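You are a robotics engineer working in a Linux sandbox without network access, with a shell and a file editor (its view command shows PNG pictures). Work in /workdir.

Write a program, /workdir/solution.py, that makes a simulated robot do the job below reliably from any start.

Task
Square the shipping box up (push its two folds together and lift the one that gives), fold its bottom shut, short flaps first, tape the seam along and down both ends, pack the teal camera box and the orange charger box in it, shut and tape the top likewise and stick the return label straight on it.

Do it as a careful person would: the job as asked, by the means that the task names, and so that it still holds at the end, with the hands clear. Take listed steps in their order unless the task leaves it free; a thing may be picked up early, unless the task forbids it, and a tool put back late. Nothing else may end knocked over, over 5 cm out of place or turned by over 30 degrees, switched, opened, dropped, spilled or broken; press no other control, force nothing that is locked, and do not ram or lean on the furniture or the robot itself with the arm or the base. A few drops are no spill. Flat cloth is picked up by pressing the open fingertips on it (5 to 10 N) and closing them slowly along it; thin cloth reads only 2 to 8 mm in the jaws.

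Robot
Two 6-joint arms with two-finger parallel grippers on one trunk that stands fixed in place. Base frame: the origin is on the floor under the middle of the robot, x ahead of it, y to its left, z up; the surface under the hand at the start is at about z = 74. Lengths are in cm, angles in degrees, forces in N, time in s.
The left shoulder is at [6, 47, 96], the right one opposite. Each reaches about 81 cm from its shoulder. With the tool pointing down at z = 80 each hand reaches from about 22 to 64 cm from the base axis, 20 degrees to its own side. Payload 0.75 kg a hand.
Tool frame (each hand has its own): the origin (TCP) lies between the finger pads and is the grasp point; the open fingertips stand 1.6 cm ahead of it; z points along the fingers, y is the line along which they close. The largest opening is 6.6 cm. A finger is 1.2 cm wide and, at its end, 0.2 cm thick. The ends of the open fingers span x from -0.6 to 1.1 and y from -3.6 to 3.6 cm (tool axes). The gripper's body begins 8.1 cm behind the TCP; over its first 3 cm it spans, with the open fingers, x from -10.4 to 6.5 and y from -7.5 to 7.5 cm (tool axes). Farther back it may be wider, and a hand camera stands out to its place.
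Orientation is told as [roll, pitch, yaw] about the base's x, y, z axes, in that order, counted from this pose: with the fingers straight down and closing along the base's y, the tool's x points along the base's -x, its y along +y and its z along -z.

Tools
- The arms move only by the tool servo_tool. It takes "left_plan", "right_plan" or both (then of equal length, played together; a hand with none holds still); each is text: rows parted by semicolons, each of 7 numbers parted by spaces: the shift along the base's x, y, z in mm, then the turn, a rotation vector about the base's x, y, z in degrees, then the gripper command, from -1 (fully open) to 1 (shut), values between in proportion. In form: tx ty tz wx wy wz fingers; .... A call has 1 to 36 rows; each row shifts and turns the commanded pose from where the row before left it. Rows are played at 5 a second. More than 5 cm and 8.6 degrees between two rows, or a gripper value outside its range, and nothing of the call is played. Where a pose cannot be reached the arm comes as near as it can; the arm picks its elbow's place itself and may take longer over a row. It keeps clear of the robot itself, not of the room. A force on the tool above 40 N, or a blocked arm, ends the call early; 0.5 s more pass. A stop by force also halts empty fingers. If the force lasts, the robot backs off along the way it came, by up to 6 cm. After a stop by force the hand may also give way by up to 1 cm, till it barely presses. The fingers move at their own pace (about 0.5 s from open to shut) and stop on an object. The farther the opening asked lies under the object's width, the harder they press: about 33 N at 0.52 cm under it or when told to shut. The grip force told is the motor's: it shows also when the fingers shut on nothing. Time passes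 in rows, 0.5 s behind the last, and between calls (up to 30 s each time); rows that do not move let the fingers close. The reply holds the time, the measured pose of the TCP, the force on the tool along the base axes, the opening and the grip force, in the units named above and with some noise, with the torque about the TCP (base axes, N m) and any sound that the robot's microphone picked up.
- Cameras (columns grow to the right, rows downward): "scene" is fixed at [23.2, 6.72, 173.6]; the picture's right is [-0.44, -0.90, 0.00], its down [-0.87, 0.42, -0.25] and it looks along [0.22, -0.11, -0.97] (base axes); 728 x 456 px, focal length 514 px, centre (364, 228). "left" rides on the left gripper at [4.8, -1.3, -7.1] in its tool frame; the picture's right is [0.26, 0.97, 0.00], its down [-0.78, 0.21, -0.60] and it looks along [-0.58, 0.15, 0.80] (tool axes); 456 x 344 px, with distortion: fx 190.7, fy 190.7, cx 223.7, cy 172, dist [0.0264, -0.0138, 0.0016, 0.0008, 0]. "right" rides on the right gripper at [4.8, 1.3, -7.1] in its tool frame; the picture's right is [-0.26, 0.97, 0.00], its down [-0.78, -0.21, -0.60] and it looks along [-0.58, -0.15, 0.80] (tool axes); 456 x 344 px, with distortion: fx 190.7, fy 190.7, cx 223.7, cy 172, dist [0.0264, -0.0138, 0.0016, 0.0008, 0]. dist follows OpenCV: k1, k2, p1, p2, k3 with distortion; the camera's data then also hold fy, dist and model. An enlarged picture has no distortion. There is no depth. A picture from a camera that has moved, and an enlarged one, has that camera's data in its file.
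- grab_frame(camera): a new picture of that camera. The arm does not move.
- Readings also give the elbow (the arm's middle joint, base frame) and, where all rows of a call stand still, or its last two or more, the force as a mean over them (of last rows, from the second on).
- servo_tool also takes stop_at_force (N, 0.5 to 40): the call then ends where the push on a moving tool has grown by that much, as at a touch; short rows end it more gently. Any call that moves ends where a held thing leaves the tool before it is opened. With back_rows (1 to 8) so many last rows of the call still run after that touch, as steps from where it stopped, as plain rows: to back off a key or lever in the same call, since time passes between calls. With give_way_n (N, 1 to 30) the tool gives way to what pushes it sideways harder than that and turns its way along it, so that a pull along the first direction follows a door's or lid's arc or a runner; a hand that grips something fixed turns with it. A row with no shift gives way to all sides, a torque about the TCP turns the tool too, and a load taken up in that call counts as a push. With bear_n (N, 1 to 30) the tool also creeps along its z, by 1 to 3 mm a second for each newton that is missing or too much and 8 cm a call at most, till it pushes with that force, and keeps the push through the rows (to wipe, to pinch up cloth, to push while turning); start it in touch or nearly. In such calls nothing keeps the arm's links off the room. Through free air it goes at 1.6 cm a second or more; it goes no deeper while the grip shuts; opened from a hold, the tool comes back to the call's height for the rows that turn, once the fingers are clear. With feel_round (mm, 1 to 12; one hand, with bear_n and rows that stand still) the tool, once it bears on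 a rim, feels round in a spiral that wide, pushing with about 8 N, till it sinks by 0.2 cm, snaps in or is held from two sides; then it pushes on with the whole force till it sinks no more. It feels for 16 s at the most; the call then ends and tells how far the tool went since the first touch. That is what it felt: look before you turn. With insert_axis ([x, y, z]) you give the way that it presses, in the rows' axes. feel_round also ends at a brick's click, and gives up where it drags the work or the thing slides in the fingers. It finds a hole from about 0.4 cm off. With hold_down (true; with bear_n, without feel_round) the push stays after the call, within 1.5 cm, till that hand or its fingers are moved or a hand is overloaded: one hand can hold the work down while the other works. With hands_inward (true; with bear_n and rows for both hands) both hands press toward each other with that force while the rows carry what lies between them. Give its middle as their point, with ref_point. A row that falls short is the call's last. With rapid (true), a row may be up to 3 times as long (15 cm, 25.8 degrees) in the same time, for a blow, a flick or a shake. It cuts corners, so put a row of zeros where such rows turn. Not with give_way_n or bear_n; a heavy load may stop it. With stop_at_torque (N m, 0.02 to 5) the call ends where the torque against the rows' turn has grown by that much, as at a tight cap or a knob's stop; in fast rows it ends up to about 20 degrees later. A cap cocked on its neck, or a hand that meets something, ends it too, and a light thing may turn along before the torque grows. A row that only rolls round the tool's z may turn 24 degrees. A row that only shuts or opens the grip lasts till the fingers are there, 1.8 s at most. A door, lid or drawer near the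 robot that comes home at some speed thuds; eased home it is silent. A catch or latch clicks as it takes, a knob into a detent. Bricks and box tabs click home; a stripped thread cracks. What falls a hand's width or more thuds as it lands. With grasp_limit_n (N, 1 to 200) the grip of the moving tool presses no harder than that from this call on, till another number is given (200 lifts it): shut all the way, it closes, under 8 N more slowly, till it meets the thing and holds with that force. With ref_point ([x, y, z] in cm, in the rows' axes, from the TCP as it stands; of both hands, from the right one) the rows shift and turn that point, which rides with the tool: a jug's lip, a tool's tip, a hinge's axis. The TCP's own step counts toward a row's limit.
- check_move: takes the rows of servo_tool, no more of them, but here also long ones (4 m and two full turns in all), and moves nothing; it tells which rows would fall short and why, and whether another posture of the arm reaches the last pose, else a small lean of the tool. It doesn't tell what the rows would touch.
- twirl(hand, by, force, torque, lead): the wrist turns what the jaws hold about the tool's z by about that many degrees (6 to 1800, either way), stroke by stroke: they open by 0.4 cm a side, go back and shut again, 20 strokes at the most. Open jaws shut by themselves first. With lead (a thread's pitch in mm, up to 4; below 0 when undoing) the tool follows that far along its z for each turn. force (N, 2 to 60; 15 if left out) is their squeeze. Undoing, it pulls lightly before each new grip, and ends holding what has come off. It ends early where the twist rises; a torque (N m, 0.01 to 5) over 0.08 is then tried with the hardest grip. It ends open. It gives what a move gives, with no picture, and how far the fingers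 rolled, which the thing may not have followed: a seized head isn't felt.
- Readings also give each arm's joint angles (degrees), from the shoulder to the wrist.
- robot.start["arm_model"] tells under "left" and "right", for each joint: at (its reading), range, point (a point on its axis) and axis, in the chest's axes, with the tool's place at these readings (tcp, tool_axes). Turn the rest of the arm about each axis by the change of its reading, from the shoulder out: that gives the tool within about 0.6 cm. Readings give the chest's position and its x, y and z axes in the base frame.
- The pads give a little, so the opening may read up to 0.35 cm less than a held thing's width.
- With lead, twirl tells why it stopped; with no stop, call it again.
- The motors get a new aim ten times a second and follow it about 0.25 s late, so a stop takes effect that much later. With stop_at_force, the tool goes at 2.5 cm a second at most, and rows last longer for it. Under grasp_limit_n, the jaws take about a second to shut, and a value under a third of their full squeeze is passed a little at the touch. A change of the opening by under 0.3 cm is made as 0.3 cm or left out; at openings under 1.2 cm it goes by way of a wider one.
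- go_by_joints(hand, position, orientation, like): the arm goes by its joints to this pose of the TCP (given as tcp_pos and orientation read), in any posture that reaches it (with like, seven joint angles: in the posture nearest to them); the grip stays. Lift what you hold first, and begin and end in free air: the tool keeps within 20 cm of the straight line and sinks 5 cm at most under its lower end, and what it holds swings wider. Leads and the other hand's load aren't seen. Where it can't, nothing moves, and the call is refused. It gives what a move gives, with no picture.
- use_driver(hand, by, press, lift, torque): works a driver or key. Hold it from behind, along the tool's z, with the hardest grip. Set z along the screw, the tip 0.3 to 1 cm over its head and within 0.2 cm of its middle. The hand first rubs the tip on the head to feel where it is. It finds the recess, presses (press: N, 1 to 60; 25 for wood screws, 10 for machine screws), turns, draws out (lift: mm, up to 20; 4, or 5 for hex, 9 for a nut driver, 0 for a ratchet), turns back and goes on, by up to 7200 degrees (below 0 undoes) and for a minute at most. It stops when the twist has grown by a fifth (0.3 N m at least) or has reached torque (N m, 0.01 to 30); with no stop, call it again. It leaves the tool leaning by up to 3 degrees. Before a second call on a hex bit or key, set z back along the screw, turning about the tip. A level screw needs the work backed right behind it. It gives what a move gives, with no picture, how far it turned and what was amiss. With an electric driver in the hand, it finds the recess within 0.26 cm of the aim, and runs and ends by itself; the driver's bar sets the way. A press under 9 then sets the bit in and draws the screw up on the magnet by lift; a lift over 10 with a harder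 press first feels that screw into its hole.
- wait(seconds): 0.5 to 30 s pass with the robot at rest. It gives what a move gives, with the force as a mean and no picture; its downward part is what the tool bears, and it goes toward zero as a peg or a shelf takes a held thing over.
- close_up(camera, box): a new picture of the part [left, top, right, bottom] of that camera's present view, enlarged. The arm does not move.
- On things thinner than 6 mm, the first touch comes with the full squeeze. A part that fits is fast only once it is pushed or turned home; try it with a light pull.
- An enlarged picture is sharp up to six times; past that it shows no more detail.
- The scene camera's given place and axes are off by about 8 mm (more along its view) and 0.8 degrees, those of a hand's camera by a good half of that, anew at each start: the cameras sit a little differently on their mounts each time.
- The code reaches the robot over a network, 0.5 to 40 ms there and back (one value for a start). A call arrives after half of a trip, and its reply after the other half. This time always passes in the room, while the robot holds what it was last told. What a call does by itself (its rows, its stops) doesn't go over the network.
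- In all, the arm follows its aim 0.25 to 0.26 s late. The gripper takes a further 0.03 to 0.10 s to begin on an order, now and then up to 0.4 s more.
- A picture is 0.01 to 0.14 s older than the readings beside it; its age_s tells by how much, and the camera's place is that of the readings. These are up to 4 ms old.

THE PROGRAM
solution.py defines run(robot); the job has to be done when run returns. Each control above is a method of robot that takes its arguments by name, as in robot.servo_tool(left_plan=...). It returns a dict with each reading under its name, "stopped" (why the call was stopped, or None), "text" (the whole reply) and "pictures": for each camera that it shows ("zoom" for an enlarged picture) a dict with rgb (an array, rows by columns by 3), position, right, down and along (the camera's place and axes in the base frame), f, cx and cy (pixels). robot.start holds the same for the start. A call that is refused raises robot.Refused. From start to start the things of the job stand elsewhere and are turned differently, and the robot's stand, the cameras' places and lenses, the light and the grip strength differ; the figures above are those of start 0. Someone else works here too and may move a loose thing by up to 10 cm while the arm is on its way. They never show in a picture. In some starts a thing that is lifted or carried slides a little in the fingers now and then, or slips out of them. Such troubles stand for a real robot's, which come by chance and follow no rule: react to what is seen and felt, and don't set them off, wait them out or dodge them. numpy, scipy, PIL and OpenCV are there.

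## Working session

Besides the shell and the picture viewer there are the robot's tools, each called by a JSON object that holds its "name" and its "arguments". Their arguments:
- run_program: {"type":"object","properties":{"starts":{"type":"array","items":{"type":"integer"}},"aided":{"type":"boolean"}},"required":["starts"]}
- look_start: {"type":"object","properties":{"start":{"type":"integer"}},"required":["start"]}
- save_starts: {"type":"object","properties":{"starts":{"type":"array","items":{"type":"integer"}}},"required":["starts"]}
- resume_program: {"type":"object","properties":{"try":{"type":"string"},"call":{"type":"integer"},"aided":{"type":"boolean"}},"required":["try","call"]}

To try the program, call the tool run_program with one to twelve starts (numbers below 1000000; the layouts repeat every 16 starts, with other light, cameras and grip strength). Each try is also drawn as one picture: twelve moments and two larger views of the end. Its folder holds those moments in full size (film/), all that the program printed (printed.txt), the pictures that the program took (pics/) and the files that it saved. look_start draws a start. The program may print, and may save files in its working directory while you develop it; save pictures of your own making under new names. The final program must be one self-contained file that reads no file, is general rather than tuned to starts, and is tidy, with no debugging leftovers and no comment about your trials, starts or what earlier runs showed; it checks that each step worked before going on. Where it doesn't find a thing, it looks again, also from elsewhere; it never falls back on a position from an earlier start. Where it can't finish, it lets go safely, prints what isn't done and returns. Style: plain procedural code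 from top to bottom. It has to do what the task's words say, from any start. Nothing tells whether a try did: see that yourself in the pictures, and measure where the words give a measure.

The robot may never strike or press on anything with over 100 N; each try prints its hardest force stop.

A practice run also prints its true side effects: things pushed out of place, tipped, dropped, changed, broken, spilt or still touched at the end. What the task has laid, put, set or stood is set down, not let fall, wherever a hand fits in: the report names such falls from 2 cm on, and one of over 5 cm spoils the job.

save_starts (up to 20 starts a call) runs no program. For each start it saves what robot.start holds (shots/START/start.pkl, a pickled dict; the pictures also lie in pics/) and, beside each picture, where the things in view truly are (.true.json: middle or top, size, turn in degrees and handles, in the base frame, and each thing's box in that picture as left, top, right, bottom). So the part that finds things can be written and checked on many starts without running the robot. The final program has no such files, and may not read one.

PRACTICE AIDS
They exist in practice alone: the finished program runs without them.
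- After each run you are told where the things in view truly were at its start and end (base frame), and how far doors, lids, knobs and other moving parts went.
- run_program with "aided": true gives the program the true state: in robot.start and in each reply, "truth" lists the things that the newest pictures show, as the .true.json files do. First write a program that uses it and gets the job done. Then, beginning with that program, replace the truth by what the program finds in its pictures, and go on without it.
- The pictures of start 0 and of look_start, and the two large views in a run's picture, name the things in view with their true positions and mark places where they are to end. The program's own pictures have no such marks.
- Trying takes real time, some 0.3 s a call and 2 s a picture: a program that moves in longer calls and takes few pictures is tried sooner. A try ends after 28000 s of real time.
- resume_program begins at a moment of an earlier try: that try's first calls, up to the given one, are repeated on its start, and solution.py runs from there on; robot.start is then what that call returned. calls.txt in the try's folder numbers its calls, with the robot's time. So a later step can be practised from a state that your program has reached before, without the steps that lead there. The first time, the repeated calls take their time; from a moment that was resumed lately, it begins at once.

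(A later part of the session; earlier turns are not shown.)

```bash
cd /workdir && cat dev/core.py
```

```text
import math

import cv2
import numpy as np
from scipy import ndimage, optimize
from scipy.spatial.transform import Rotation

HANDS = ('left', 'right')
SIDE = {'left': 1, 'right': -1}
X, Y, Z = np.eye(3)
DOWN = np.diag([-1., 1., -1.])
FREE = np.zeros(3)
EMPTY = (0., FREE, FREE)                    # a hand's load: its weight, its middle and the point that it pushes with
OPEN, SHUT = -1., 1.
TIP = 1.6                                   # fingertips ahead of the TCP
UPPER, FORE, WRIST, CRANK = 30.585, 30., 20., 11.23
LOWEST = np.array([-175, -104, 2, -175, -105, -175.])
HIGHEST = np.array([175, 70, 178, 175, 126, 175.])
HOME = np.array([15., -19., 102.])                   # shoulder and elbow angles of an arm held high at its side
FRICTION = np.array([.2, .48, .48, .2, .24, .2])     # degrees that a moving joint trails its aim
SAG = np.array([0, .02, .012, .02, .02, 0])          # degrees per cm of lever under gravity
GIVE = np.array([.5, .27, .21, .7, .45, 5.]) / 100     # degrees that a joint yields per N cm
S = {}                                      # what the program knows at the moment


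# ---------------------------------------------------------------- geometry

def sin(a):
    return np.sin(np.radians(a))


def cos(a):
    return np.cos(np.radians(a))


def unit(v):
    return np.array(v, float) / np.linalg.norm(v)


def wrap(a, period=360.):
    return (a + period / 2) % period - period / 2


def heading(a):
    return np.array([cos(a), sin(a), 0.])


def bearing(v):
    return math.degrees(math.atan2(v[1], v[0]))


def turn(axis, degrees):
    x, y, z = unit(axis)
    k = np.array([[0, -z, y], [z, 0, -x], [-y, x, 0]])
    return np.eye(3) + sin(degrees) * k + (1 - cos(degrees)) * k @ k


def turn_between(a, b):
    return Rotation.from_matrix(b @ a.T).as_rotvec(degrees=True)


def tool(z, x=None, y=None):
    """Tool axes with the fingers along z, and the tool's x or y as near as can be to the one given."""
    z = unit(z)
    if x is None:
        x = np.cross(y, z)
    x = unit(x - z * (np.array(x) @ z))
    return np.column_stack([x, np.cross(z, x), z])


def at_tip(point, axes):
    return np.array(point, float) - TIP * axes[:, 2]


def gap(width):
    return 1 - 2 * width / 6.6


# ---------------------------------------------------------------- arms

def chain(hand, q):
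    """Joint points, joint axes, TCP and tool axes at these joint angles."""
    s = SIDE[hand]
    shoulder = S['shoulder'][hand]
    m = turn(Z, -s * q[0])
    axes = [-s * Z, m[:, 1], m[:, 1]]
    elbow = shoulder + UPPER * m @ [sin(q[1] + CRANK), 0, cos(q[1] + CRANK)]
    m = m @ turn(Y, q[1] + q[2])
    axes.append(-s * m[:, 2])
    wrist = elbow + FORE * m[:, 2]
    m = m @ turn(Z, -s * q[3])
    axes.append(m[:, 1])
    m = m @ turn(Y, q[4])
    axes.append(-s * m[:, 2])
    m = m @ turn(Z, -s * q[5])
    return np.array([shoulder, shoulder, elbow, wrist, wrist, wrist]), np.array(axes), wrist + WRIST * m[:, 2], m


def solve(hand, pos, axes, near=None):
    """Joint angles for a pose: the posture nearest to near, else both postures; None where it is out of reach."""
    s = SIDE[hand]
    d = pos - WRIST * axes[:, 2] - S['shoulder'][hand]
    reach = np.linalg.norm(d)
    if reach > UPPER + FORE - .1:
        return None
    slope = math.degrees(math.acos(d[2] / reach))
    q1 = slope - CRANK - math.degrees(math.acos((UPPER ** 2 + reach ** 2 - FORE ** 2) / (2 * UPPER * reach)))
    q2 = slope - q1 + math.degrees(math.acos((FORE ** 2 + reach ** 2 - UPPER ** 2) / (2 * FORE * reach)))
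    m = (turn(Z, bearing(d)) @ turn(Y, q1 + q2)).T @ axes
    q3, q4, q5 = -s * bearing(m[:, 2]), math.degrees(math.acos(np.clip(m[2, 2], -1, 1))), -s * bearing([-m[2, 0], m[2, 1]])
    both = np.array([[-s * bearing(d), q1, q2, q3, q4, q5], [-s * bearing(d), q1, q2, wrap(q3 + 180), -q4, wrap(q5 + 180)]])
    if near is None:
        return both
    both = near + wrap(both - near)
    return both[np.abs(both - near).sum(1).argmin()]


def slack(q):
    """How many degrees the joints stay from their ends."""
    return -99. if q is None else min((q - LOWEST).min(), (HIGHEST - q).min(), q[2] - 14)


def between(a, b, part):
    return a[0] + (b[0] - a[0]) * part, Rotation.from_rotvec(turn_between(a[1], b[1]) * part, degrees=True).as_matrix() @ a[1]


def trace(hand, poses, q):
    """The least slack of the joints on the way through these poses, beginning in posture q."""
    least = slack(q)
    for a, b in zip(poses, poses[1:]):
        count = 1 + int(max(np.linalg.norm(b[0] - a[0]) / 3, np.linalg.norm(turn_between(a[1], b[1])) / 8))
        for k in range(count):
            q, last = solve(hand, *between(a, b, (k + 1) / count), q), q
            if q is None:
                return -99.
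            least = min(least, slack(q), 45 - np.abs(q - last).max())
    return least


def posture(hand, poses):
    """The posture at the first of these poses from which the arm gets through them best, and its slack."""
    both = solve(hand, *poses[0][:2])
    if both is None:
        return None, -99.
    slacks = [trace(hand, poses, q) for q in both]
    best = np.argmax([min(least, 12) - .01 * np.abs(q - S['joints'][hand]).sum() for q, least in zip(both, slacks)])
    return both[best], slacks[best]


def leaning(hand, tip, axes, spare=3):
    """These tool axes, leant toward the shoulder as far as it takes to bring the fingertips to tip."""
    about = np.cross(tip - S['shoulder'][hand], Z)
    for angle in range(0, 70, 2):
        leant = turn(about, angle) @ axes
        if posture(hand, [(at_tip(tip, leant), leant)])[1] > spare:
            return leant
    return axes


def joints(hand):
    return np.delete(np.array(S['now'][hand + '_joint angles'], float), 2) + S['offset'][hand]


def pose(hand):
    """The TCP and the tool axes, put right by what is known of the joints' zero points."""
    q = joints(hand)
    (pos, axes), true, read = reading(hand), chain(hand, q)[2:], chain(hand, q - S['offset'][hand])[2:]
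    return pos + true[0] - read[0], true[1] @ read[1].T @ axes


def call(name, **arguments):
    reply = getattr(S['robot'], name)(**arguments)
    if 'left_tcp_pos' in reply:
        S['now'] = reply
    return reply


def aim_for(hand, pos, axes, push):
    """The command that brings a soft arm to this pose and makes it push there with this force."""
    last = S['joints'][hand]
    q = solve(hand, pos, axes, last)
    if q is None:
        return pos, axes
    points, joint_axes, tcp, m = chain(hand, q)
    weight, middle, nose = S['load'][hand]
    own, load, levers = (np.cross(joint_axes, tcp + m @ at - points) for at in (FREE, middle, nose))
    change = q - last + .3 * GIVE * (levers @ (push - S['push'][hand]))
    S['joints'][hand], S['push'][hand] = q, push
    S['lead'][hand] = np.clip(S['lead'][hand] + 3 * change, -FRICTION, FRICTION)
    return chain(hand, q - S['offset'][hand] + S['lead'][hand] + SAG * own[:, 2] + GIVE * (levers @ push + weight * load[:, 2]))[2:]


def resync(hand):
    """After a stop the commanded pose is the one that is read."""
    S['aim'][hand], S['goal'][hand], S['joints'][hand] = reading(hand), pose(hand), joints(hand)
    S['lead'][hand], S['push'][hand] = np.zeros(6), FREE


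def row_to(hand, pos, axes, grip, push):
    aim = aim_for(hand, pos, axes, push)
    shift, twist = aim[0] - S['aim'][hand][0], turn_between(S['aim'][hand][1], aim[1])
    part = min(1., 4.95 / max(np.linalg.norm(shift), 1e-9), 8.5 / max(np.linalg.norm(twist), 1e-9))
    S['aim'][hand] = (S['aim'][hand][0] + part * shift,
                      Rotation.from_rotvec(part * twist, degrees=True).as_matrix() @ S['aim'][hand][1])
    S['goal'][hand], S['grip'][hand] = (pos, axes), grip
    return ' '.join('%.3f' % v for v in (*(10 * part * shift), *(part * twist), grip))


def move(step=3.5, twist=7., left=None, right=None, **options):
    """Take one hand or both through lists of (TCP, axes, grip, push); what is None or left out stays as it is."""
    ways = {hand: way for hand, way in zip(HANDS, (left, right)) if way}
    last = {hand: (*S['goal'][hand], S['grip'][hand], S['push'][hand]) for hand in ways}
    rows = []
    for i in range(max(len(way) for way in ways.values())):
        ends, count = {}, 1
        for hand, way in ways.items():
            given = (*way[min(i, len(way) - 1)], None, None, None)
            ends[hand] = [old if new is None else new for old, new in zip(last[hand], given)]
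            count = max(count, np.linalg.norm(ends[hand][0] - last[hand][0]) / step,
                        np.linalg.norm(turn_between(last[hand][1], ends[hand][1])) / twist,
                        np.linalg.norm(ends[hand][3] - last[hand][3]) / 4)
        count = math.ceil(count - 1e-6)
        for k in range(1, count + 1):
            rows.append({hand: (*between(last[hand], end, k / count), end[2], last[hand][3] + (end[3] - last[hand][3]) * k / count)
                         for hand, end in ends.items()})
        last = ends
    for first in range(0, len(rows), 36):
        reply = call('servo_tool', **{hand + '_plan': ';'.join(row_to(hand, *row[hand]) for row in rows[first:first + 36])
                                      for hand in ways}, **options)
        if reply['stopped'] or 'out of reach' in reply['text']:
            for hand in ways:
                resync(hand)
            break
    return reply


def go(hand, pos=None, axes=None, grip=None, push=None, **options):
    return move(**{hand: [(pos, axes, grip, push)]}, **options)


def shift(hand, by, **options):
    return go(hand, S['goal'][hand][0] + by, **options)


def set_grip(hand, grip, rows=3, **options):
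    return move(**{hand: [(None, None, grip)] * rows}, **options)


def force(hand):
    return np.array(S['now'][hand + '_contact_force'], float)


def touch(hand, way=-Z, reach=4., step=.25):
    """Feel along this way in short steps till the hand is held up; gives the TCP there, or None."""
    behind, borne = [], []
    for _ in range(int(reach / step)):
        stopped = shift(hand, step * way)['stopped']
        behind.append((S['goal'][hand][0] - pose(hand)[0]) @ way)
        borne.append(-force(hand) @ way)
        if stopped or borne[-1] > 20 or (behind[-1] - min(behind) > .25 and borne[-1] > max(min(borne) + 4, 10)):
            go(hand, S['goal'][hand][0] - way * behind[-1])
            return S['goal'][hand][0]
    return None


def by_joints(hand, q):
    """Send the arm to these joint angles, which also clears any drift of the commanded pose; tells whether it went."""
    like = q - S['offset'][hand]
    pos, axes = chain(hand, like)[2:]
    try:
        call('go_by_joints', hand=hand, position=pos.tolist(), like=np.insert(like, 2, 0).tolist(),
             orientation=Rotation.from_matrix(axes @ DOWN).as_euler('xyz', degrees=True).tolist())
    except S['robot'].Refused as e:
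        print('refused', hand, f1(q), str(e)[:100]); D['n'] += 1
        return False
    resync(hand)
    return True


def swing(hand, q):
    """At the high place, turn the wrist to these angles; a flip is made by the joints, with the wrist nearly straight."""
    twist, bend, roll = S['joints'][hand][3:]
    if bend * q[4] < 0 or abs(twist - q[3]) > 100:
        zero = S['offset'][hand][4]
        glide(**{hand: np.append(HOME, (twist, zero + math.copysign(15, bend), roll))})
        any(by_joints(hand, np.append(HOME, (q[3], zero + math.copysign(bent, q[4]), q[5]))) for bent in (12, 6, 20))
    glide(**{hand: np.append(HOME, q[3:])})
    (pos, axes), goal = pose(hand), S['goal'][hand]
    if np.linalg.norm(pos - goal[0]) > .7 or np.linalg.norm(turn_between(axes, goal[1])) > 1.6:
        by_joints(hand, np.append(HOME, q[3:])); print('resync', hand, f1(pos - goal[0]), f1(turn_between(axes, goal[1])))


def begin(robot):
    start = robot.start
    S.update(robot=robot, now=start, aim={}, goal={}, joints={}, lead={}, push={}, grip=dict.fromkeys(HANDS, OPEN))
    S['shoulder'] = {hand: np.array(start['chest position']) + start['arm_model'][hand]['point'][1] for hand in HANDS}
    S['offset'] = dict.fromkeys(HANDS, np.zeros(6))
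    S['load'] = dict.fromkeys(HANDS, EMPTY)
    S['scene'] = start['pictures']['scene']
    for hand in HANDS:
        resync(hand)


def glide(**targets):
    """Take the arms to these joint angles, each joint turning evenly."""
    count = max(math.ceil(np.abs(q - S['joints'][hand]).max() / 12) for hand, q in targets.items())
    ways = {hand: [chain(hand, S['joints'][hand] + (q - S['joints'][hand]) * (k + 1) / count)[2:] for k in range(count)]
            for hand, q in targets.items() if np.abs(q - S['joints'][hand]).max() > 1}
    if ways:
        move(**ways, step=4.5, twist=8)


def park(*hands):
    glide(**{hand: np.append(HOME, S['joints'][hand][3:]) for hand in hands})


def ready(**ways):
    """By way of the high place at their sides, bring hands to the first of these poses, in the posture that suits the rest."""
    postures = {hand: posture(hand, way)[0] for hand, way in ways.items()}
    park(*ways)
    for hand, q in postures.items():
        swing(hand, q)
    glide(**postures)


def reading(hand):
    """The TCP and the tool axes as they are read."""
    now = S['now']
    return (np.array(now[hand + '_tcp_pos'], float),
            Rotation.from_euler('xyz', now[hand + '_orientation'], degrees=True).as_matrix() @ DOWN)


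def plough(hand, poses, most=12., close=.8):
    """Go through these poses against something that resists, pushing the harder the farther the hand stays behind."""
    for pos, axes in poses:
        for _ in range(4):
            points, joint_axes, tcp, _ = chain(hand, S['joints'][hand])
            levers = np.cross(joint_axes, tcp - points)
            softness = levers.T @ (np.radians(GIVE)[:, None] * levers) + .1 * np.eye(3)
            push = S['push'][hand] + np.linalg.solve(softness, S['goal'][hand][0] - pose(hand)[0])
            go(hand, pos, axes, push=push * min(1, most / np.linalg.norm(push)), step=1.)
            if np.linalg.norm(pos - pose(hand)[0]) < close:
                break
```

```bash
cd /workdir && cat dev/steps.py
```

```text
TAKE, GRASP = turn(Y, 97), turn(Y, 94)   # the tool's axes in those of the tape gun: as it lies, as it hangs
HOLD = np.array([.8, -1.7, -6.5])           # the TCP in the gun's axes
NOSE = GRASP.T @ ([0, -5, 14] - HOLD)            # the gun's roller in the tool's axes


def lean(toward, degrees):
    """The way the fingers point when they lean by so much from straight down toward this level direction."""
    return toward * sin(degrees) - Z * cos(degrees)


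def either_roll(hand, tips, z, **side):
    """Of the two ways to roll the tool about z, the one that suits these fingertip places better."""
    axes = tool(z, **side)
    return max((axes, axes @ np.diag([-1, -1, 1])),
               key=lambda a: min(posture(hand, [(at_tip(t, a), a) for t in tips])[1], 15) - 20 * a[2, 0])


def drag_flat(c, u, v, to, to_u):
    spin = turn(Z, wrap(bearing(to_u) - bearing(u)))
    spots = {'right': -20 * u, 'left': -u}
    ways = {}
    for hand, spot in spots.items():
        axes = either_roll(hand, [c + spot, to + spin @ spot], lean(-u, 40) if hand == 'left' else lean(u, 15), y=v)
        ways[hand] = [(at_tip(c + spot + 1.2 * Z, axes), axes), (at_tip(to + spin @ spot + 1.2 * Z, spin @ axes), spin @ axes)]
    ready(**{hand: [(way[0][0] + 12 * Z, way[0][1]), *way] for hand, way in ways.items()})
    move(**{hand: [(way[0][0] + 4 * Z, None, OPEN), (way[0][0] + 1.2 * Z,)] for hand, way in ways.items()}, step=2)
    heights = {hand: touch(hand)[2] for hand in HANDS}
    move(**{hand: [(None, None, None, -8 * Z), (np.append(way[1][0][:2], heights[hand]), way[1][1])] for hand, way in ways.items()},
         step=1.2, twist=3)
    go('right', push=FREE)
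    move(right=[(S['goal']['right'][0] + 10 * Z,)], left=[(None, None, None, -20 * Z)])


def bend_back_flap(c, u, v, tilt=50):
    edge, hinge = c - 16 * u - 13.1 * v, c - 16 * u - 5.1 * v + .9 * Z
    axes = tool(lean(v, tilt), x=-u)
    lower = axes[:, 1] * np.sign(-axes[2, 1])
    at = lambda point: at_tip(point, axes) - 3.3 * lower
    way = [(at(edge - 8 * u + 15 * Z), axes), (at(edge), axes), (at(edge + 12 * v + 6 * Z), axes)]
    ready(right=way)
    move(right=[(at(edge - 1.2 * v + 6 * Z), None, OPEN), (at(edge - 1.2 * v + 1.2 * Z),)], step=2)
    down = touch('right')
    off = Z * (down - at(edge))[2]
    move(right=[(down + .7 * Z,), (down + .2 * Z,), (down + .2 * Z + 2.3 * v,)], step=.4)
    move(right=[(down + .9 * Z + 2.3 * v,), (down + Z + 3.7 * v,)], step=.3)
    arc = lambda a: at(hinge + 6 * (Z * sin(a) - v * cos(a))) + off
    move(right=[(arc(a),) for a in range(10, 161, 10)], step=1.1)
    call('wait', seconds=3)
    move(right=[(arc(a),) for a in (140, 120, 100, 80)] + [(arc(60) - 3 * v,)], step=2)


def crack_walls(c, u, v):
    axes = tool(lean(unit(v + .3 * u), 42), x=-u)
    pin = c - 8.3 * u - 8.3 * v
    move(right=[(None, None, SHUT), (at_tip(pin - 3 * v + 5 * Z, axes), axes), (at_tip(pin + 1.6 * Z, axes),)], step=2)
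    touch('right')
    go('right', push=-20 * Z)
    go('left', push=FREE)
    shift('left', 10 * Z + 6 * u)
    hold = c - 7 * u - 5.4 * v + 6.8 * Z
    pinch = either_roll('left', [hold], lean(-u, 45), y=v)
    move(left=[(hold - 7 * pinch[:, 2], pinch, gap(5)), (hold,)], step=2); show()
    set_grip('left', SHUT, 4); show('left')
    lifted = lambda a: (hold + 16 * (u * (1 - cos(a)) + Z * sin(a)),)
    move(left=[lifted(a) for a in (5, 10, 20, 30, 45)], step=1.2)
    snap(); tr()
    go('right', push=FREE)
    move(right=[(S['goal']['right'][0] + Z,), (S['goal']['right'][0] - 4 * v + 5 * Z,)], step=2)
    move(left=[lifted(a) for a in (30, 20, 12)], step=1.5)
    set_grip('left', OPEN)
    move(left=[(S['goal']['left'][0] - 9 * S['goal']['left'][1][:, 2],)], right=[(S['goal']['right'][0] + 12 * Z - 8 * u,)])


def push_folds(c, u, v, slide):
    fold, knee = c + 11.2 * u, c - 11 * u + .35 * Z
    stop = either_roll('left', [fold, fold - slide * u], lean(-u, 38), x=v)
    slid = lambda a: -u * slide * (1 - cos(min(a, 90)))

    def nest(a, side):
        tilt = 27 if a <= 90 else math.degrees(math.asin(.42 * sin(a)))
        axes = tool(lean(u, tilt), x=side * v)
        along = u * cos(a) - Z * sin(a)
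        corner = knee + slid(a) - 16 * along - .45 * (u * sin(a) + Z * cos(a))
        tip = corner + 2.5 * (axes[:, 2] if a < 90 - tilt else along)
        tip[2] = max(tip[2], TABLE + .3)
        return at_tip(tip, axes) + 3.3 * (u * cos(tilt) + Z * sin(tilt)), axes
    side = max((1, -1), key=lambda side: posture('right', [nest(a, side) for a in range(5, 170, 20)])[1])
    start, axes = nest(6, side)
    start = start - 3 * u
    ready(right=[(start + 12 * Z, axes)] + [nest(a, side) for a in range(5, 170, 20)],
          left=[(at_tip(fold + 4 * u + 16 * Z, stop), stop), (at_tip(fold, stop), stop)])
    move(left=[(at_tip(fold + 1.5 * u + 8 * Z, stop), stop, SHUT), (at_tip(fold + 1.5 * u + 1.2 * Z, stop),)],
         right=[(start + 5 * Z, None, OPEN), (start + .5 * Z,)], step=2)
    down = touch('left') + TIP * stop[:, 2] + .2 * Z - 2.2 * u
    stopping = lambda a: (at_tip(down + slid(a), turn(v, -max(a - 60, 0) / 4) @ stop), turn(v, -max(a - 60, 0) / 4) @ stop)
    shove = lambda a: min(a / 9, 7) * u
    for part in ((6, 12, 20, 30, 40, 50, 60), (70, 80, 90, 98, 106)):
        move(right=[(*nest(a, side), None, shove(a)) for a in part], left=[(*stopping(a), None, -shove(a)) for a in part], step=1.2); show(); snap(); tr()
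    move(right=[(None, None, None, 3 * u - 8 * Z)], left=[(None, None, None, FREE)]); show()
    move(left=[(S['goal']['left'][0] + 8 * u + 5 * Z,), (S['goal']['left'][0] + 18 * u + 14 * Z,)]); snap(); tr(); mark('upright')
    move(right=[(*nest(a, side), None, 2 * u - 4 * Z) for a in (115, 127)], step=1.2); show('right'); snap(); tr()
    call('wait', seconds=25); snap(); tr()
    move(right=[(*nest(a, side), None, FREE) for a in range(120, 60, -10)], step=1.5); snap(); tr()
    shift('right', 8 * Z - 4 * u)


def stand_up(c, u, v, to, to_u):
    """Pinch the right short flap of the lying box and roll the box onto its far end."""
    spin = wrap(bearing(to_u) - bearing(u))
    axes = tool(lean(v, 68), x=-Z)
    hold, heel = c - 10.8 * u - 10.2 * v + 11 * Z, c + 13.1 * v

    def rolled(a, up=0.):
        m = turn(Z, spin * a / 90) @ turn(u, a)
        return heel + (to - 8 * np.cross(to_u, Z) - heel) * a / 90 + up * Z + m @ (hold - heel), m @ axes
    way = [rolled(a, 1.) for a in range(0, 91, 10)]
    ready(right=[(hold - 7 * axes[:, 2] + 6 * Z - 12 * u, axes), (hold - 6 * axes[:, 2], axes), *way])
    move(right=[(hold - 6 * axes[:, 2], None, OPEN), (hold,)], step=2)
    set_grip('right', SHUT, 4); show('right')
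    move(right=way, step=1.5, twist=4)
    move(right=[rolled(90, -.2)], step=.4); show('right'); snap(); tr()
    set_grip('right', gap(4))
    go('right', S['goal']['right'][0] + 6 * Z, tool(lean(to_u, 10), x=-X))


def on_short_flap(hand, c, u, rim, a, off=0., slant=None):
    """The pose and push of a hand whose shut fingertips bear on its short flap at angle a, or stand off it."""
    out = SIDE[hand] * u
    radius, outer = np.interp(a, (0, 40, 90), (7, 6, 5.5)), out * cos(a) + Z * sin(a)
    tip = c + 11.2 * out + 2.5 * np.cross(u, Z) + (rim - .3) * Z + radius * (Z * cos(a) - out * sin(a)) + (.6 + off) * outer
    axes = tool(lean(-out, slant or np.interp(a, (0, 90, 150), (30, 22, 0) if hand == 'left' else (8, 12, 0))), x=-out)
    if hand == 'right':
        axes = turn(u, -np.interp(a, (0, 80, 120), (28, 12, 0))) @ axes
    axes = leaning(hand, tip, axes)
    return at_tip(tip, axes), axes, None, -outer * (0 if off else np.interp(a, (0, 12, 40, 90), (2, 6, 5, 3)))


def fold_short_flaps(c, u, rim, hold):
    """Push both short flaps in at once, so far down into the box that they spring back to about level.

    With hold, the near flap meets what is packed before that, and the left hand stays on it."""
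    def at(hand, a, off=0.):
        if hand == 'left' and hold:
            return on_short_flap(hand, c, u, rim, min(a, 128), off, np.interp(a, (0, 128), (30, 38)))
        return on_short_flap(hand, c, u, rim, a, off)
    angles = range(0, 151, 10)
    ready(**{hand: [(at(hand, 0, 4)[0] + 3 * Z, at(hand, 0, 7)[1])] + [at(hand, a) for a in angles] for hand in HANDS})
    move(**{hand: [(*at(hand, 0, 4)[:2], SHUT), at(hand, 0, 1)] for hand in HANDS}, step=1.5)
    for part in (angles[:4], angles[4:10], angles[10:]):
        move(**{hand: [at(hand, a) for a in part] for hand in HANDS}, step=.7); show(); snap(); tr()
    call('wait', seconds=20)
    move(**{hand: [at(hand, a, .1) for a in (140, 120, 100, 90)] + [at(hand, 90, 6), at(hand, 80, 10)]
            for hand in HANDS[hold:]}, step=1.5)
    if hold:
        go('left', push=-11 * Z); show(); snap(); tr()


def on_long_flap(hand, c, u, rim, a, off=0.):
    """The pose and push of a hand whose shut fingertips bear on its long flap at angle a, or stand off it."""
    out = SIDE[hand] * np.cross(u, Z)
    axes = tool(lean(unit(-out - .1 * u), np.interp(a, (-45, 40), (75, 55))), x=-Z)
    radius, outer = np.interp(a, (-40, 0, 40, 90), (6.2, 6.8, 6.4, 5.7)), out * cos(a) + Z * sin(a)
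    along = np.interp(a, (30, 80), (2, 5.5 if hand == 'left' else 0))
    tip = c + along * u + 8.2 * out + rim * Z + radius * (Z * cos(a) - out * sin(a)) + (.4 + off) * outer
    return at_tip(tip, axes), axes, None, -outer * (0 if off else np.interp(a, (-40, 0, 80, 90), (1, 2, 4, 10)))


def push_long_flap(hand, c, u, rim, rest):
    """Push a long flap down from where it rests, and stay on it."""
    at = lambda a, off=0.: on_long_flap(hand, c, u, rim, a, off)
    way = [at(a) for a in (*np.arange(rest, 85, 10), 90)]
    ready(**{hand: [(at(rest, 5)[0] + 5 * Z + 3 * SIDE[hand] * np.cross(u, Z), way[0][1]), *way]})
    move(**{hand: [(*at(rest, 4)[:2], SHUT), at(rest, 1)]}, step=1.5); snap(); tr()
    for part in (way[:4], way[4:]):
        move(**{hand: part}, step=.5); show(); snap(); tr()
    mark(hand)


def hold_seam(c, u, rim):
    """Move the left fingertips onto the seam, where they hold both long flaps, and take the right hand away."""
    v = np.cross(u, Z)
    left, right = (on_long_flap(hand, c, u, rim, 90)[0] for hand in HANDS)
    move(left=[(None, None, None, FREE), (left + .8 * Z,), (left + .8 * Z - 4.2 * v,), (left - 4.2 * v,), (None, None, None, -10 * Z)], step=.7); show(); snap(); tr()
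    move(right=[(None, None, None, FREE), (right + 2 * Z,), (right + 10 * Z - 8 * v,)], step=2)


def shut_bottom(c, u, rim, angles, to, to_u):
    """Crease and fold the long flaps of the light, empty box one after the other, while the other hand holds it."""
    styles = pinch_long_flaps(c, u, rim, angles, (-5, 38), to, to_u)
    for hand, first, most in (('right', angles[1], 38), ('left', angles[0], -5)):
        rest = .55 * most + .45 * first
        at = lambda a, back=0.: pinching(hand, to, to_u, rim, styles[hand], a, back)
        move(**{hand: [at(a) for a in np.linspace(first, most, 7)]}, step=.6, twist=4); show(); snap(); tr()
        move(**{hand: [at(rest), *[(None, None, gap(4.5))] * 3, at(rest, 7)]}, step=1.5, twist=5); tr()
        push_long_flap(hand, to, to_u, rim, rest)
    hold_seam(to, to_u, rim)


def shut_top(c, u, rim, angles):
    fold_short_flaps(c, u, rim, True); mark('short')
    push_long_flap('right', c, u, rim, angles[1])
    pos, axes = S['goal']['left']
    move(left=[(None, None, None, FREE), (pos - 5 * axes[:, 2] + Z,), (pos - 12 * axes[:, 2] + 4 * Z,)], step=1.); snap(); tr()
    push_long_flap('left', c, u, rim, angles[0])
    hold_seam(c, u, rim)


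def carry(c, u, rim, to, to_u):
    """Pinch the right short flap of the empty, open box and stand the box elsewhere."""
    v, spin = np.cross(u, Z), wrap(bearing(to_u) - bearing(u))
    hold = -11.2 * u - 2 * v + (rim + 4.5) * Z

    def carried(axes, part, up=0.):
        m = turn(Z, spin * part)
        return c + (to - c) * part + m @ hold + up * Z, m @ axes
    axes = max((tool(lean(v, 22), y=side * u) for side in (1, -1)),
               key=lambda axes: posture('right', [carried(axes, part) for part in (0, .3, .6, 1)])[1])
    way = [carried(axes, part, 1.2) for part in np.linspace(0, 1, 7)]
    ready(right=[(c + hold - 8 * axes[:, 2], axes), *way])
    move(right=[(None, None, OPEN), carried(axes, 0)], step=2)
    set_grip('right', SHUT, 4); show('right')
    move(right=way, step=1.2, twist=4)
    move(right=[carried(axes, 1, -.2)], step=.4); snap(); tr()
    set_grip('right', gap(4))
    shift('right', -8 * S['goal']['right'][1][:, 2])


def spread_long_flaps(c, u, rim, to, to_u):
    """Slide the box to its place and bend both long flaps outward, so that a hand fits in between them."""
    styles = pinch_long_flaps(c, u, rim, (0, 0), (-62, -62), to, to_u)
    at = lambda hand, a, back=0.: pinching(hand, to, to_u, rim, styles[hand], a, back)
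    move(**{hand: [at(hand, a) for a in (-15, -30, -45, -62, -45, -33)] for hand in HANDS}, step=.6, twist=4); show(); snap(); tr()
    move(**{hand: [(None, None, gap(4.5))] * 3 + [at(hand, -33, 7)] for hand in HANDS}, step=2)


def pinching(hand, c, u, rim, style, a, back=0.):
    """The pose in which a hand has its long flap, standing at angle a, between the fingers."""
    roll, slant = style
    m, axes = turn(u, -SIDE[hand] * a), tool(lean(-u, slant), x=roll * u)
    return c + (3 + 3.5 * SIDE[hand]) * u + SIDE[hand] * 8.2 * np.cross(u, Z) + rim * Z + m @ (5.5 * Z - back * axes[:, 2]), m @ axes


def pinch_long_flaps(c, u, rim, angles, then, to, to_u):
    """Pinch both long flaps, which stand at these angles, and slide the box to its place; gives the hands' styles."""
    styles, ways, spin = {}, {}, wrap(bearing(to_u) - bearing(u))
    for hand, first, later in zip(HANDS, angles, then):
        choices = {style: [pinching(hand, c, u, rim, style, first, 7)]
                   + [pinching(hand, c + (to - c) * part, turn(Z, spin * part) @ u, rim + up, style, first)
                      for part, up in ((0, 0), (0, .5), (.5, .5), (1, .5), (1, 0))]
                   + [pinching(hand, to, to_u, rim, style, a) for a in np.linspace(first, later, 5)]
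                   for style in ((1, 28), (-1, 28), (1, 12), (-1, 12))}
        styles[hand] = max(choices, key=lambda style: posture(hand, choices[style])[1]); print(hand, [round(posture(hand, way)[1]) for way in choices.values()])
        ways[hand] = choices[styles[hand]]
    ready(**ways)
    move(**{hand: [(None, None, OPEN), way[1]] for hand, way in ways.items()}, step=2)
    move(**{hand: [(None, None, SHUT)] * 4 for hand in HANDS}); show(); snap(); tr()
    move(**{hand: way[2:6] for hand, way in ways.items()}, step=.7, twist=3); show(); snap(); tr()
    return styles


def gun_axes(m, psi):
    """The gun's axes when it is drawn along m with its nose sloping down and back by psi."""
    return tool(-m * cos(psi) - Z * sin(psi), y=-m * sin(psi) + Z * cos(psi))


def take_gun(g, a, m):
    """Grip the lying gun by its handle and raise it over its nose till it hangs."""
    lying, hold = tool(a, y=np.cross(Z, a)), HOLD
    nose = np.array([[x, -5 + 1.3 * sin(k), 14 + 1.3 * cos(k)] for x in (2.9, -2.5) for k in range(0, 360, 30)])
    foot = g + lying @ [0, -5, 14]

    def raised(part):
        _, axes = between((g, lying), (g, gun_axes(m, 75)), part)
        pos = foot - 12 * part * X + max(-42 - foot[1], 0) * part ** 2 * Y + axes @ (hold - [0, -5, 14])
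        pos[2] = TABLE - ((nose - hold) @ axes[2]).min() + .2 * part
        return pos, axes @ TAKE
    way = [raised(k / 10) for k in range(11)]
    start, axes = way[0]
    ready(right=[(start + 12 * Z, axes), *way])
    move(right=[(start - 5 * axes[:, 2], None, OPEN), (start,)], step=1.5)
    set_grip('right', SHUT, 5); S['gun_side'] = 1; gun_in_hand()
    for part in (way[:3], way[3:6], way[6:]):
        move(right=part, step=1.2, twist=4); gun_in_hand()
    S['load']['right'] = (5.5, GRASP.T @ -hold, NOSE)
    shift('right', 12 * Z, step=1.5); gun_in_hand()
    return way


def tape_seam(c, m, rim):
    """Draw the gun up the far wall, along the seam and down the near wall, and cut the tape there.

    The roller presses on a wall when the hand is rolled on past the gun's slope, so that the handle wedges in the jaws."""
    v, aim, steer = np.cross(m, Z), 0., 0.

    def at(s, z, psi, push=FREE, cant=0.):
        axes = gun_axes(m, psi) @ GRASP
        return c + s * m + steer * v + (rim + z) * Z - axes @ NOSE, axes @ turn(Z, cant), None, push

    def roller():
        pos, axes = pose('right')
        gaping = max(S['now']['right_width'] - width, 0)
        torque = (axes.T @ S['now']['right_wrist_torque'])[2]
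        return np.array([m, v, Z]) @ (pos + axes @ turn(Z, math.copysign(gaping * (50 - 31 * gaping), torque)) @ NOSE - c - rim * Z)

    def draw(*way, step=.4):
        nonlocal steer
        reply = move(right=[at(*place) for place in way], step=step, twist=3)
        steer = np.clip(steer + .5 * (aim - roller()[1]), aim - 2, aim + 2); peek(c, m, '%.0fN %d read %s' % (np.linalg.norm(S['push']['right']), way[-1][4] if len(way[-1]) > 4 else 0, f1(roller())))
        return str(reply.get('heard'))

    def wedge(s, z, psi, side):
        """Roll the hand on till the tape takes; gives the roll that holds it there, or None."""
        for cant in side * np.arange(0, most, 3.5):
            if 'rip' in draw((s, z, psi, 4.5 * side * m, cant)):
                return cant + 3 * side
        return None
    pos, axes = at(-14.8, -3.7, 78)[:2]
    move(right=[(pos - 14 * v, axes), (pos,)], step=1.5, twist=4); mark('beside')
    width, most = S['now']['right_width'], np.interp(S['now']['right_grasp_force'], (18, 33), (29, 15))
    for aim in (0, -1.4, 1.4, 0):
        steer = aim
        draw((-14.3, -3.7, 78))
        draw((-13.2, -3.7, 78))
        cant = wedge(-12.65, -3.7, 78, 1)
        if cant is not None:
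            break
        draw((-12.65, -3.7, 78), (-14.3, -3.7, 78))
    for k, z in enumerate((-5.2, -3, -1.2, .2)):
        draw((-12.65, z, 78, 4.5 * m, cant + k))
    draw((-12.65, .4, 78, 3 * m))
    edge = roller()[0] + 1.3
    for high in (3.6, 4.4, 5.2):
        draw((edge - 1.3, high, 78, m), (edge + 2.2, high, 78))
        if roller()[0] > edge + .7:
            break
    draw((edge + 2.2, 2, 78), (edge + 2.2, 2, 78, -7 * Z))
    draw((edge + 5, 2, 78, -8 * Z))
    held = S['goal']['left'][0]
    move(left=[(None, None, None, FREE), (held + 1.5 * Z,), (held + 1.5 * Z + 6.5 * v,), (held + 6.5 * v,), (None, None, None, -8 * Z)], step=.7); mark('aside')
    for s, psi in ((-2, 72), (2, 64), (6, 52), (9.5, 38)):
        draw((s, 2, psi, -7.5 * Z), step=.5)
    level = roller()[2]; mark('top')
    for s in np.arange(10.1, 15.7, .6):
        draw((s, 2, 38, -7 * Z))
        if roller()[2] < level - .8:
            break
    draw((14, -1.5, 36), (13.2, -1.5, 36))
    cant = wedge(12.65, -1.8, 36, -1)
    for k, z in enumerate((-3.4, -5)):
        draw((12.65, z, 36, -4.5 * m, cant - k))
    mark('down')
    for psi in range(42, 73, 5):
        if 'snap' in draw((12.65, -5, psi, -4.5 * m, cant)):
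            break
    move(right=[at(12.65, -5, psi), at(14.5, -5, psi), at(14.5, 5, 62)], step=1.)


def return_gun(way):
    """Lay the gun down the way that it was raised."""
    pos, axes = way[-1]
    move(right=[(S['goal']['right'][0] - 16 * Y,), (pos + 8 * Z, axes), (pos + 1.5 * Z,)], step=2, twist=5)
    S['load']['right'] = EMPTY
    move(right=way[::-1], step=1.2, twist=4); gun_in_hand()
    set_grip('right', OPEN)
    shift('right', 12 * Z)


def turn_over(c, u, to):
    """Hold the box between both hands by its long walls and roll it half round, its open end swinging toward the robot."""
    v = np.cross(u, Z)
    corners = np.array([side * 11.2 * u + z * Z for side in (1, -1) for z in (-11.5, 6.8)])

    def holding(hand, a, out=0., up=0.):
        m, tilt = turn(v, a), np.interp(a, (0, 180), (13, -13))
        axes = tool(m @ (-SIDE[hand] * v * cos(tilt) - Z * sin(tilt)), x=m @ Z)
        return at_tip(c + (to - c) * a / 180 + (up - (corners @ m[2]).min()) * Z + SIDE[hand] * (8.2 + out) * v, axes), axes
    ways = {hand: [holding(hand, a, 0, .8) for a in range(0, 181, 10)] for hand in HANDS}
    for hand in HANDS: print(hand, posture(hand, [holding(hand, 0, 5, 8)] + ways[hand]))
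    ready(**{hand: [holding(hand, 0, 5, 8), *way] for hand, way in ways.items()})
    move(**{hand: [(*holding(hand, 0, 4), OPEN), holding(hand, 0, 1)] for hand in HANDS}, step=2)
    move(**{hand: [holding(hand, 0), (None, None, None, -10 * SIDE[hand] * v)] for hand in HANDS}, step=.4); show(); snap(); tr()
    for part in (slice(0, 5), slice(5, 10), slice(10, 15), slice(15, 19)):
        move(**{hand: way[part] for hand, way in ways.items()}, step=1.2, twist=5); show(); snap(); tr()
    move(**{hand: [holding(hand, 180, 0, -.7)] for hand in HANDS}, step=.4); show(); snap(); tr()
    move(**{hand: [(None, None, None, FREE), holding(hand, 180, 1.5), holding(hand, 180, 5, 3), holding(hand, 180, 7, 14)] for hand in HANDS}, step=1.2)


def holding_item(place, along, height, up=0.):
    """The left hand's pose on a small box that stands at this place, with the hand's camera toward along."""
    axes = tool(lean(-along, 14), x=along)
    return place + (height - .3 + up) * Z, axes


def pack(name, c, u, slot, cant):
    v, height = np.cross(u, Z), SIZE[name][2]
    place, along = see_item(name)

    def at(s, up):
        pos, axes = holding_item(c + s * u - v + .7 * Z, v, height, up + 2.5 * sin(cant))
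        return pos, turn(v, cant) @ axes

    def carried(pos, axes):
        return pos, leaning('left', pos + TIP * axes[:, 2], axes, 12)
    drop = [carried(*at(slot / 2, 19)), carried(*at(slot / 2, 12)), at(slot / 2, 5), at(slot, 5), at(slot, 0)]
    ways = [[holding_item(place, side * along, height, up) for up in (12, 0, 19)] + drop for side in (1, -1)]
    way = max(ways, key=lambda way: posture('left', way)[1]); print(name, f1([posture("left", way)[1] for way in ways]))
    ready(left=way)
    move(left=[(None, None, OPEN), (way[1][0] + 3 * Z,)], step=2)
    move(left=way[1:2], step=.8)
    set_grip('left', SHUT, 4); show('left')
    move(left=way[2:4], step=2, twist=6); show('left'); snap(); tr()
    move(left=way[4:7], step=1.2); show('left'); snap(); tr()
    move(left=[way[7], (way[7][0] - .3 * Z,)], step=.5); show('left'); snap(); tr(); print(truth().get(name))
    set_grip('left', gap(5.8))
    move(left=way[6:2:-1], step=1.5); snap(); tr(); print(truth().get(name))


def slide_box(c, u, rim, angles, to, to_u):
    styles = pinch_long_flaps(c, u, rim, angles, angles, to, to_u)
    move(**{hand: [(None, None, gap(4.5))] * 3 + [pinching(hand, to, to_u, rim, styles[hand], a, 7)] for hand, a in zip(HANDS, angles)}, step=2)
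```

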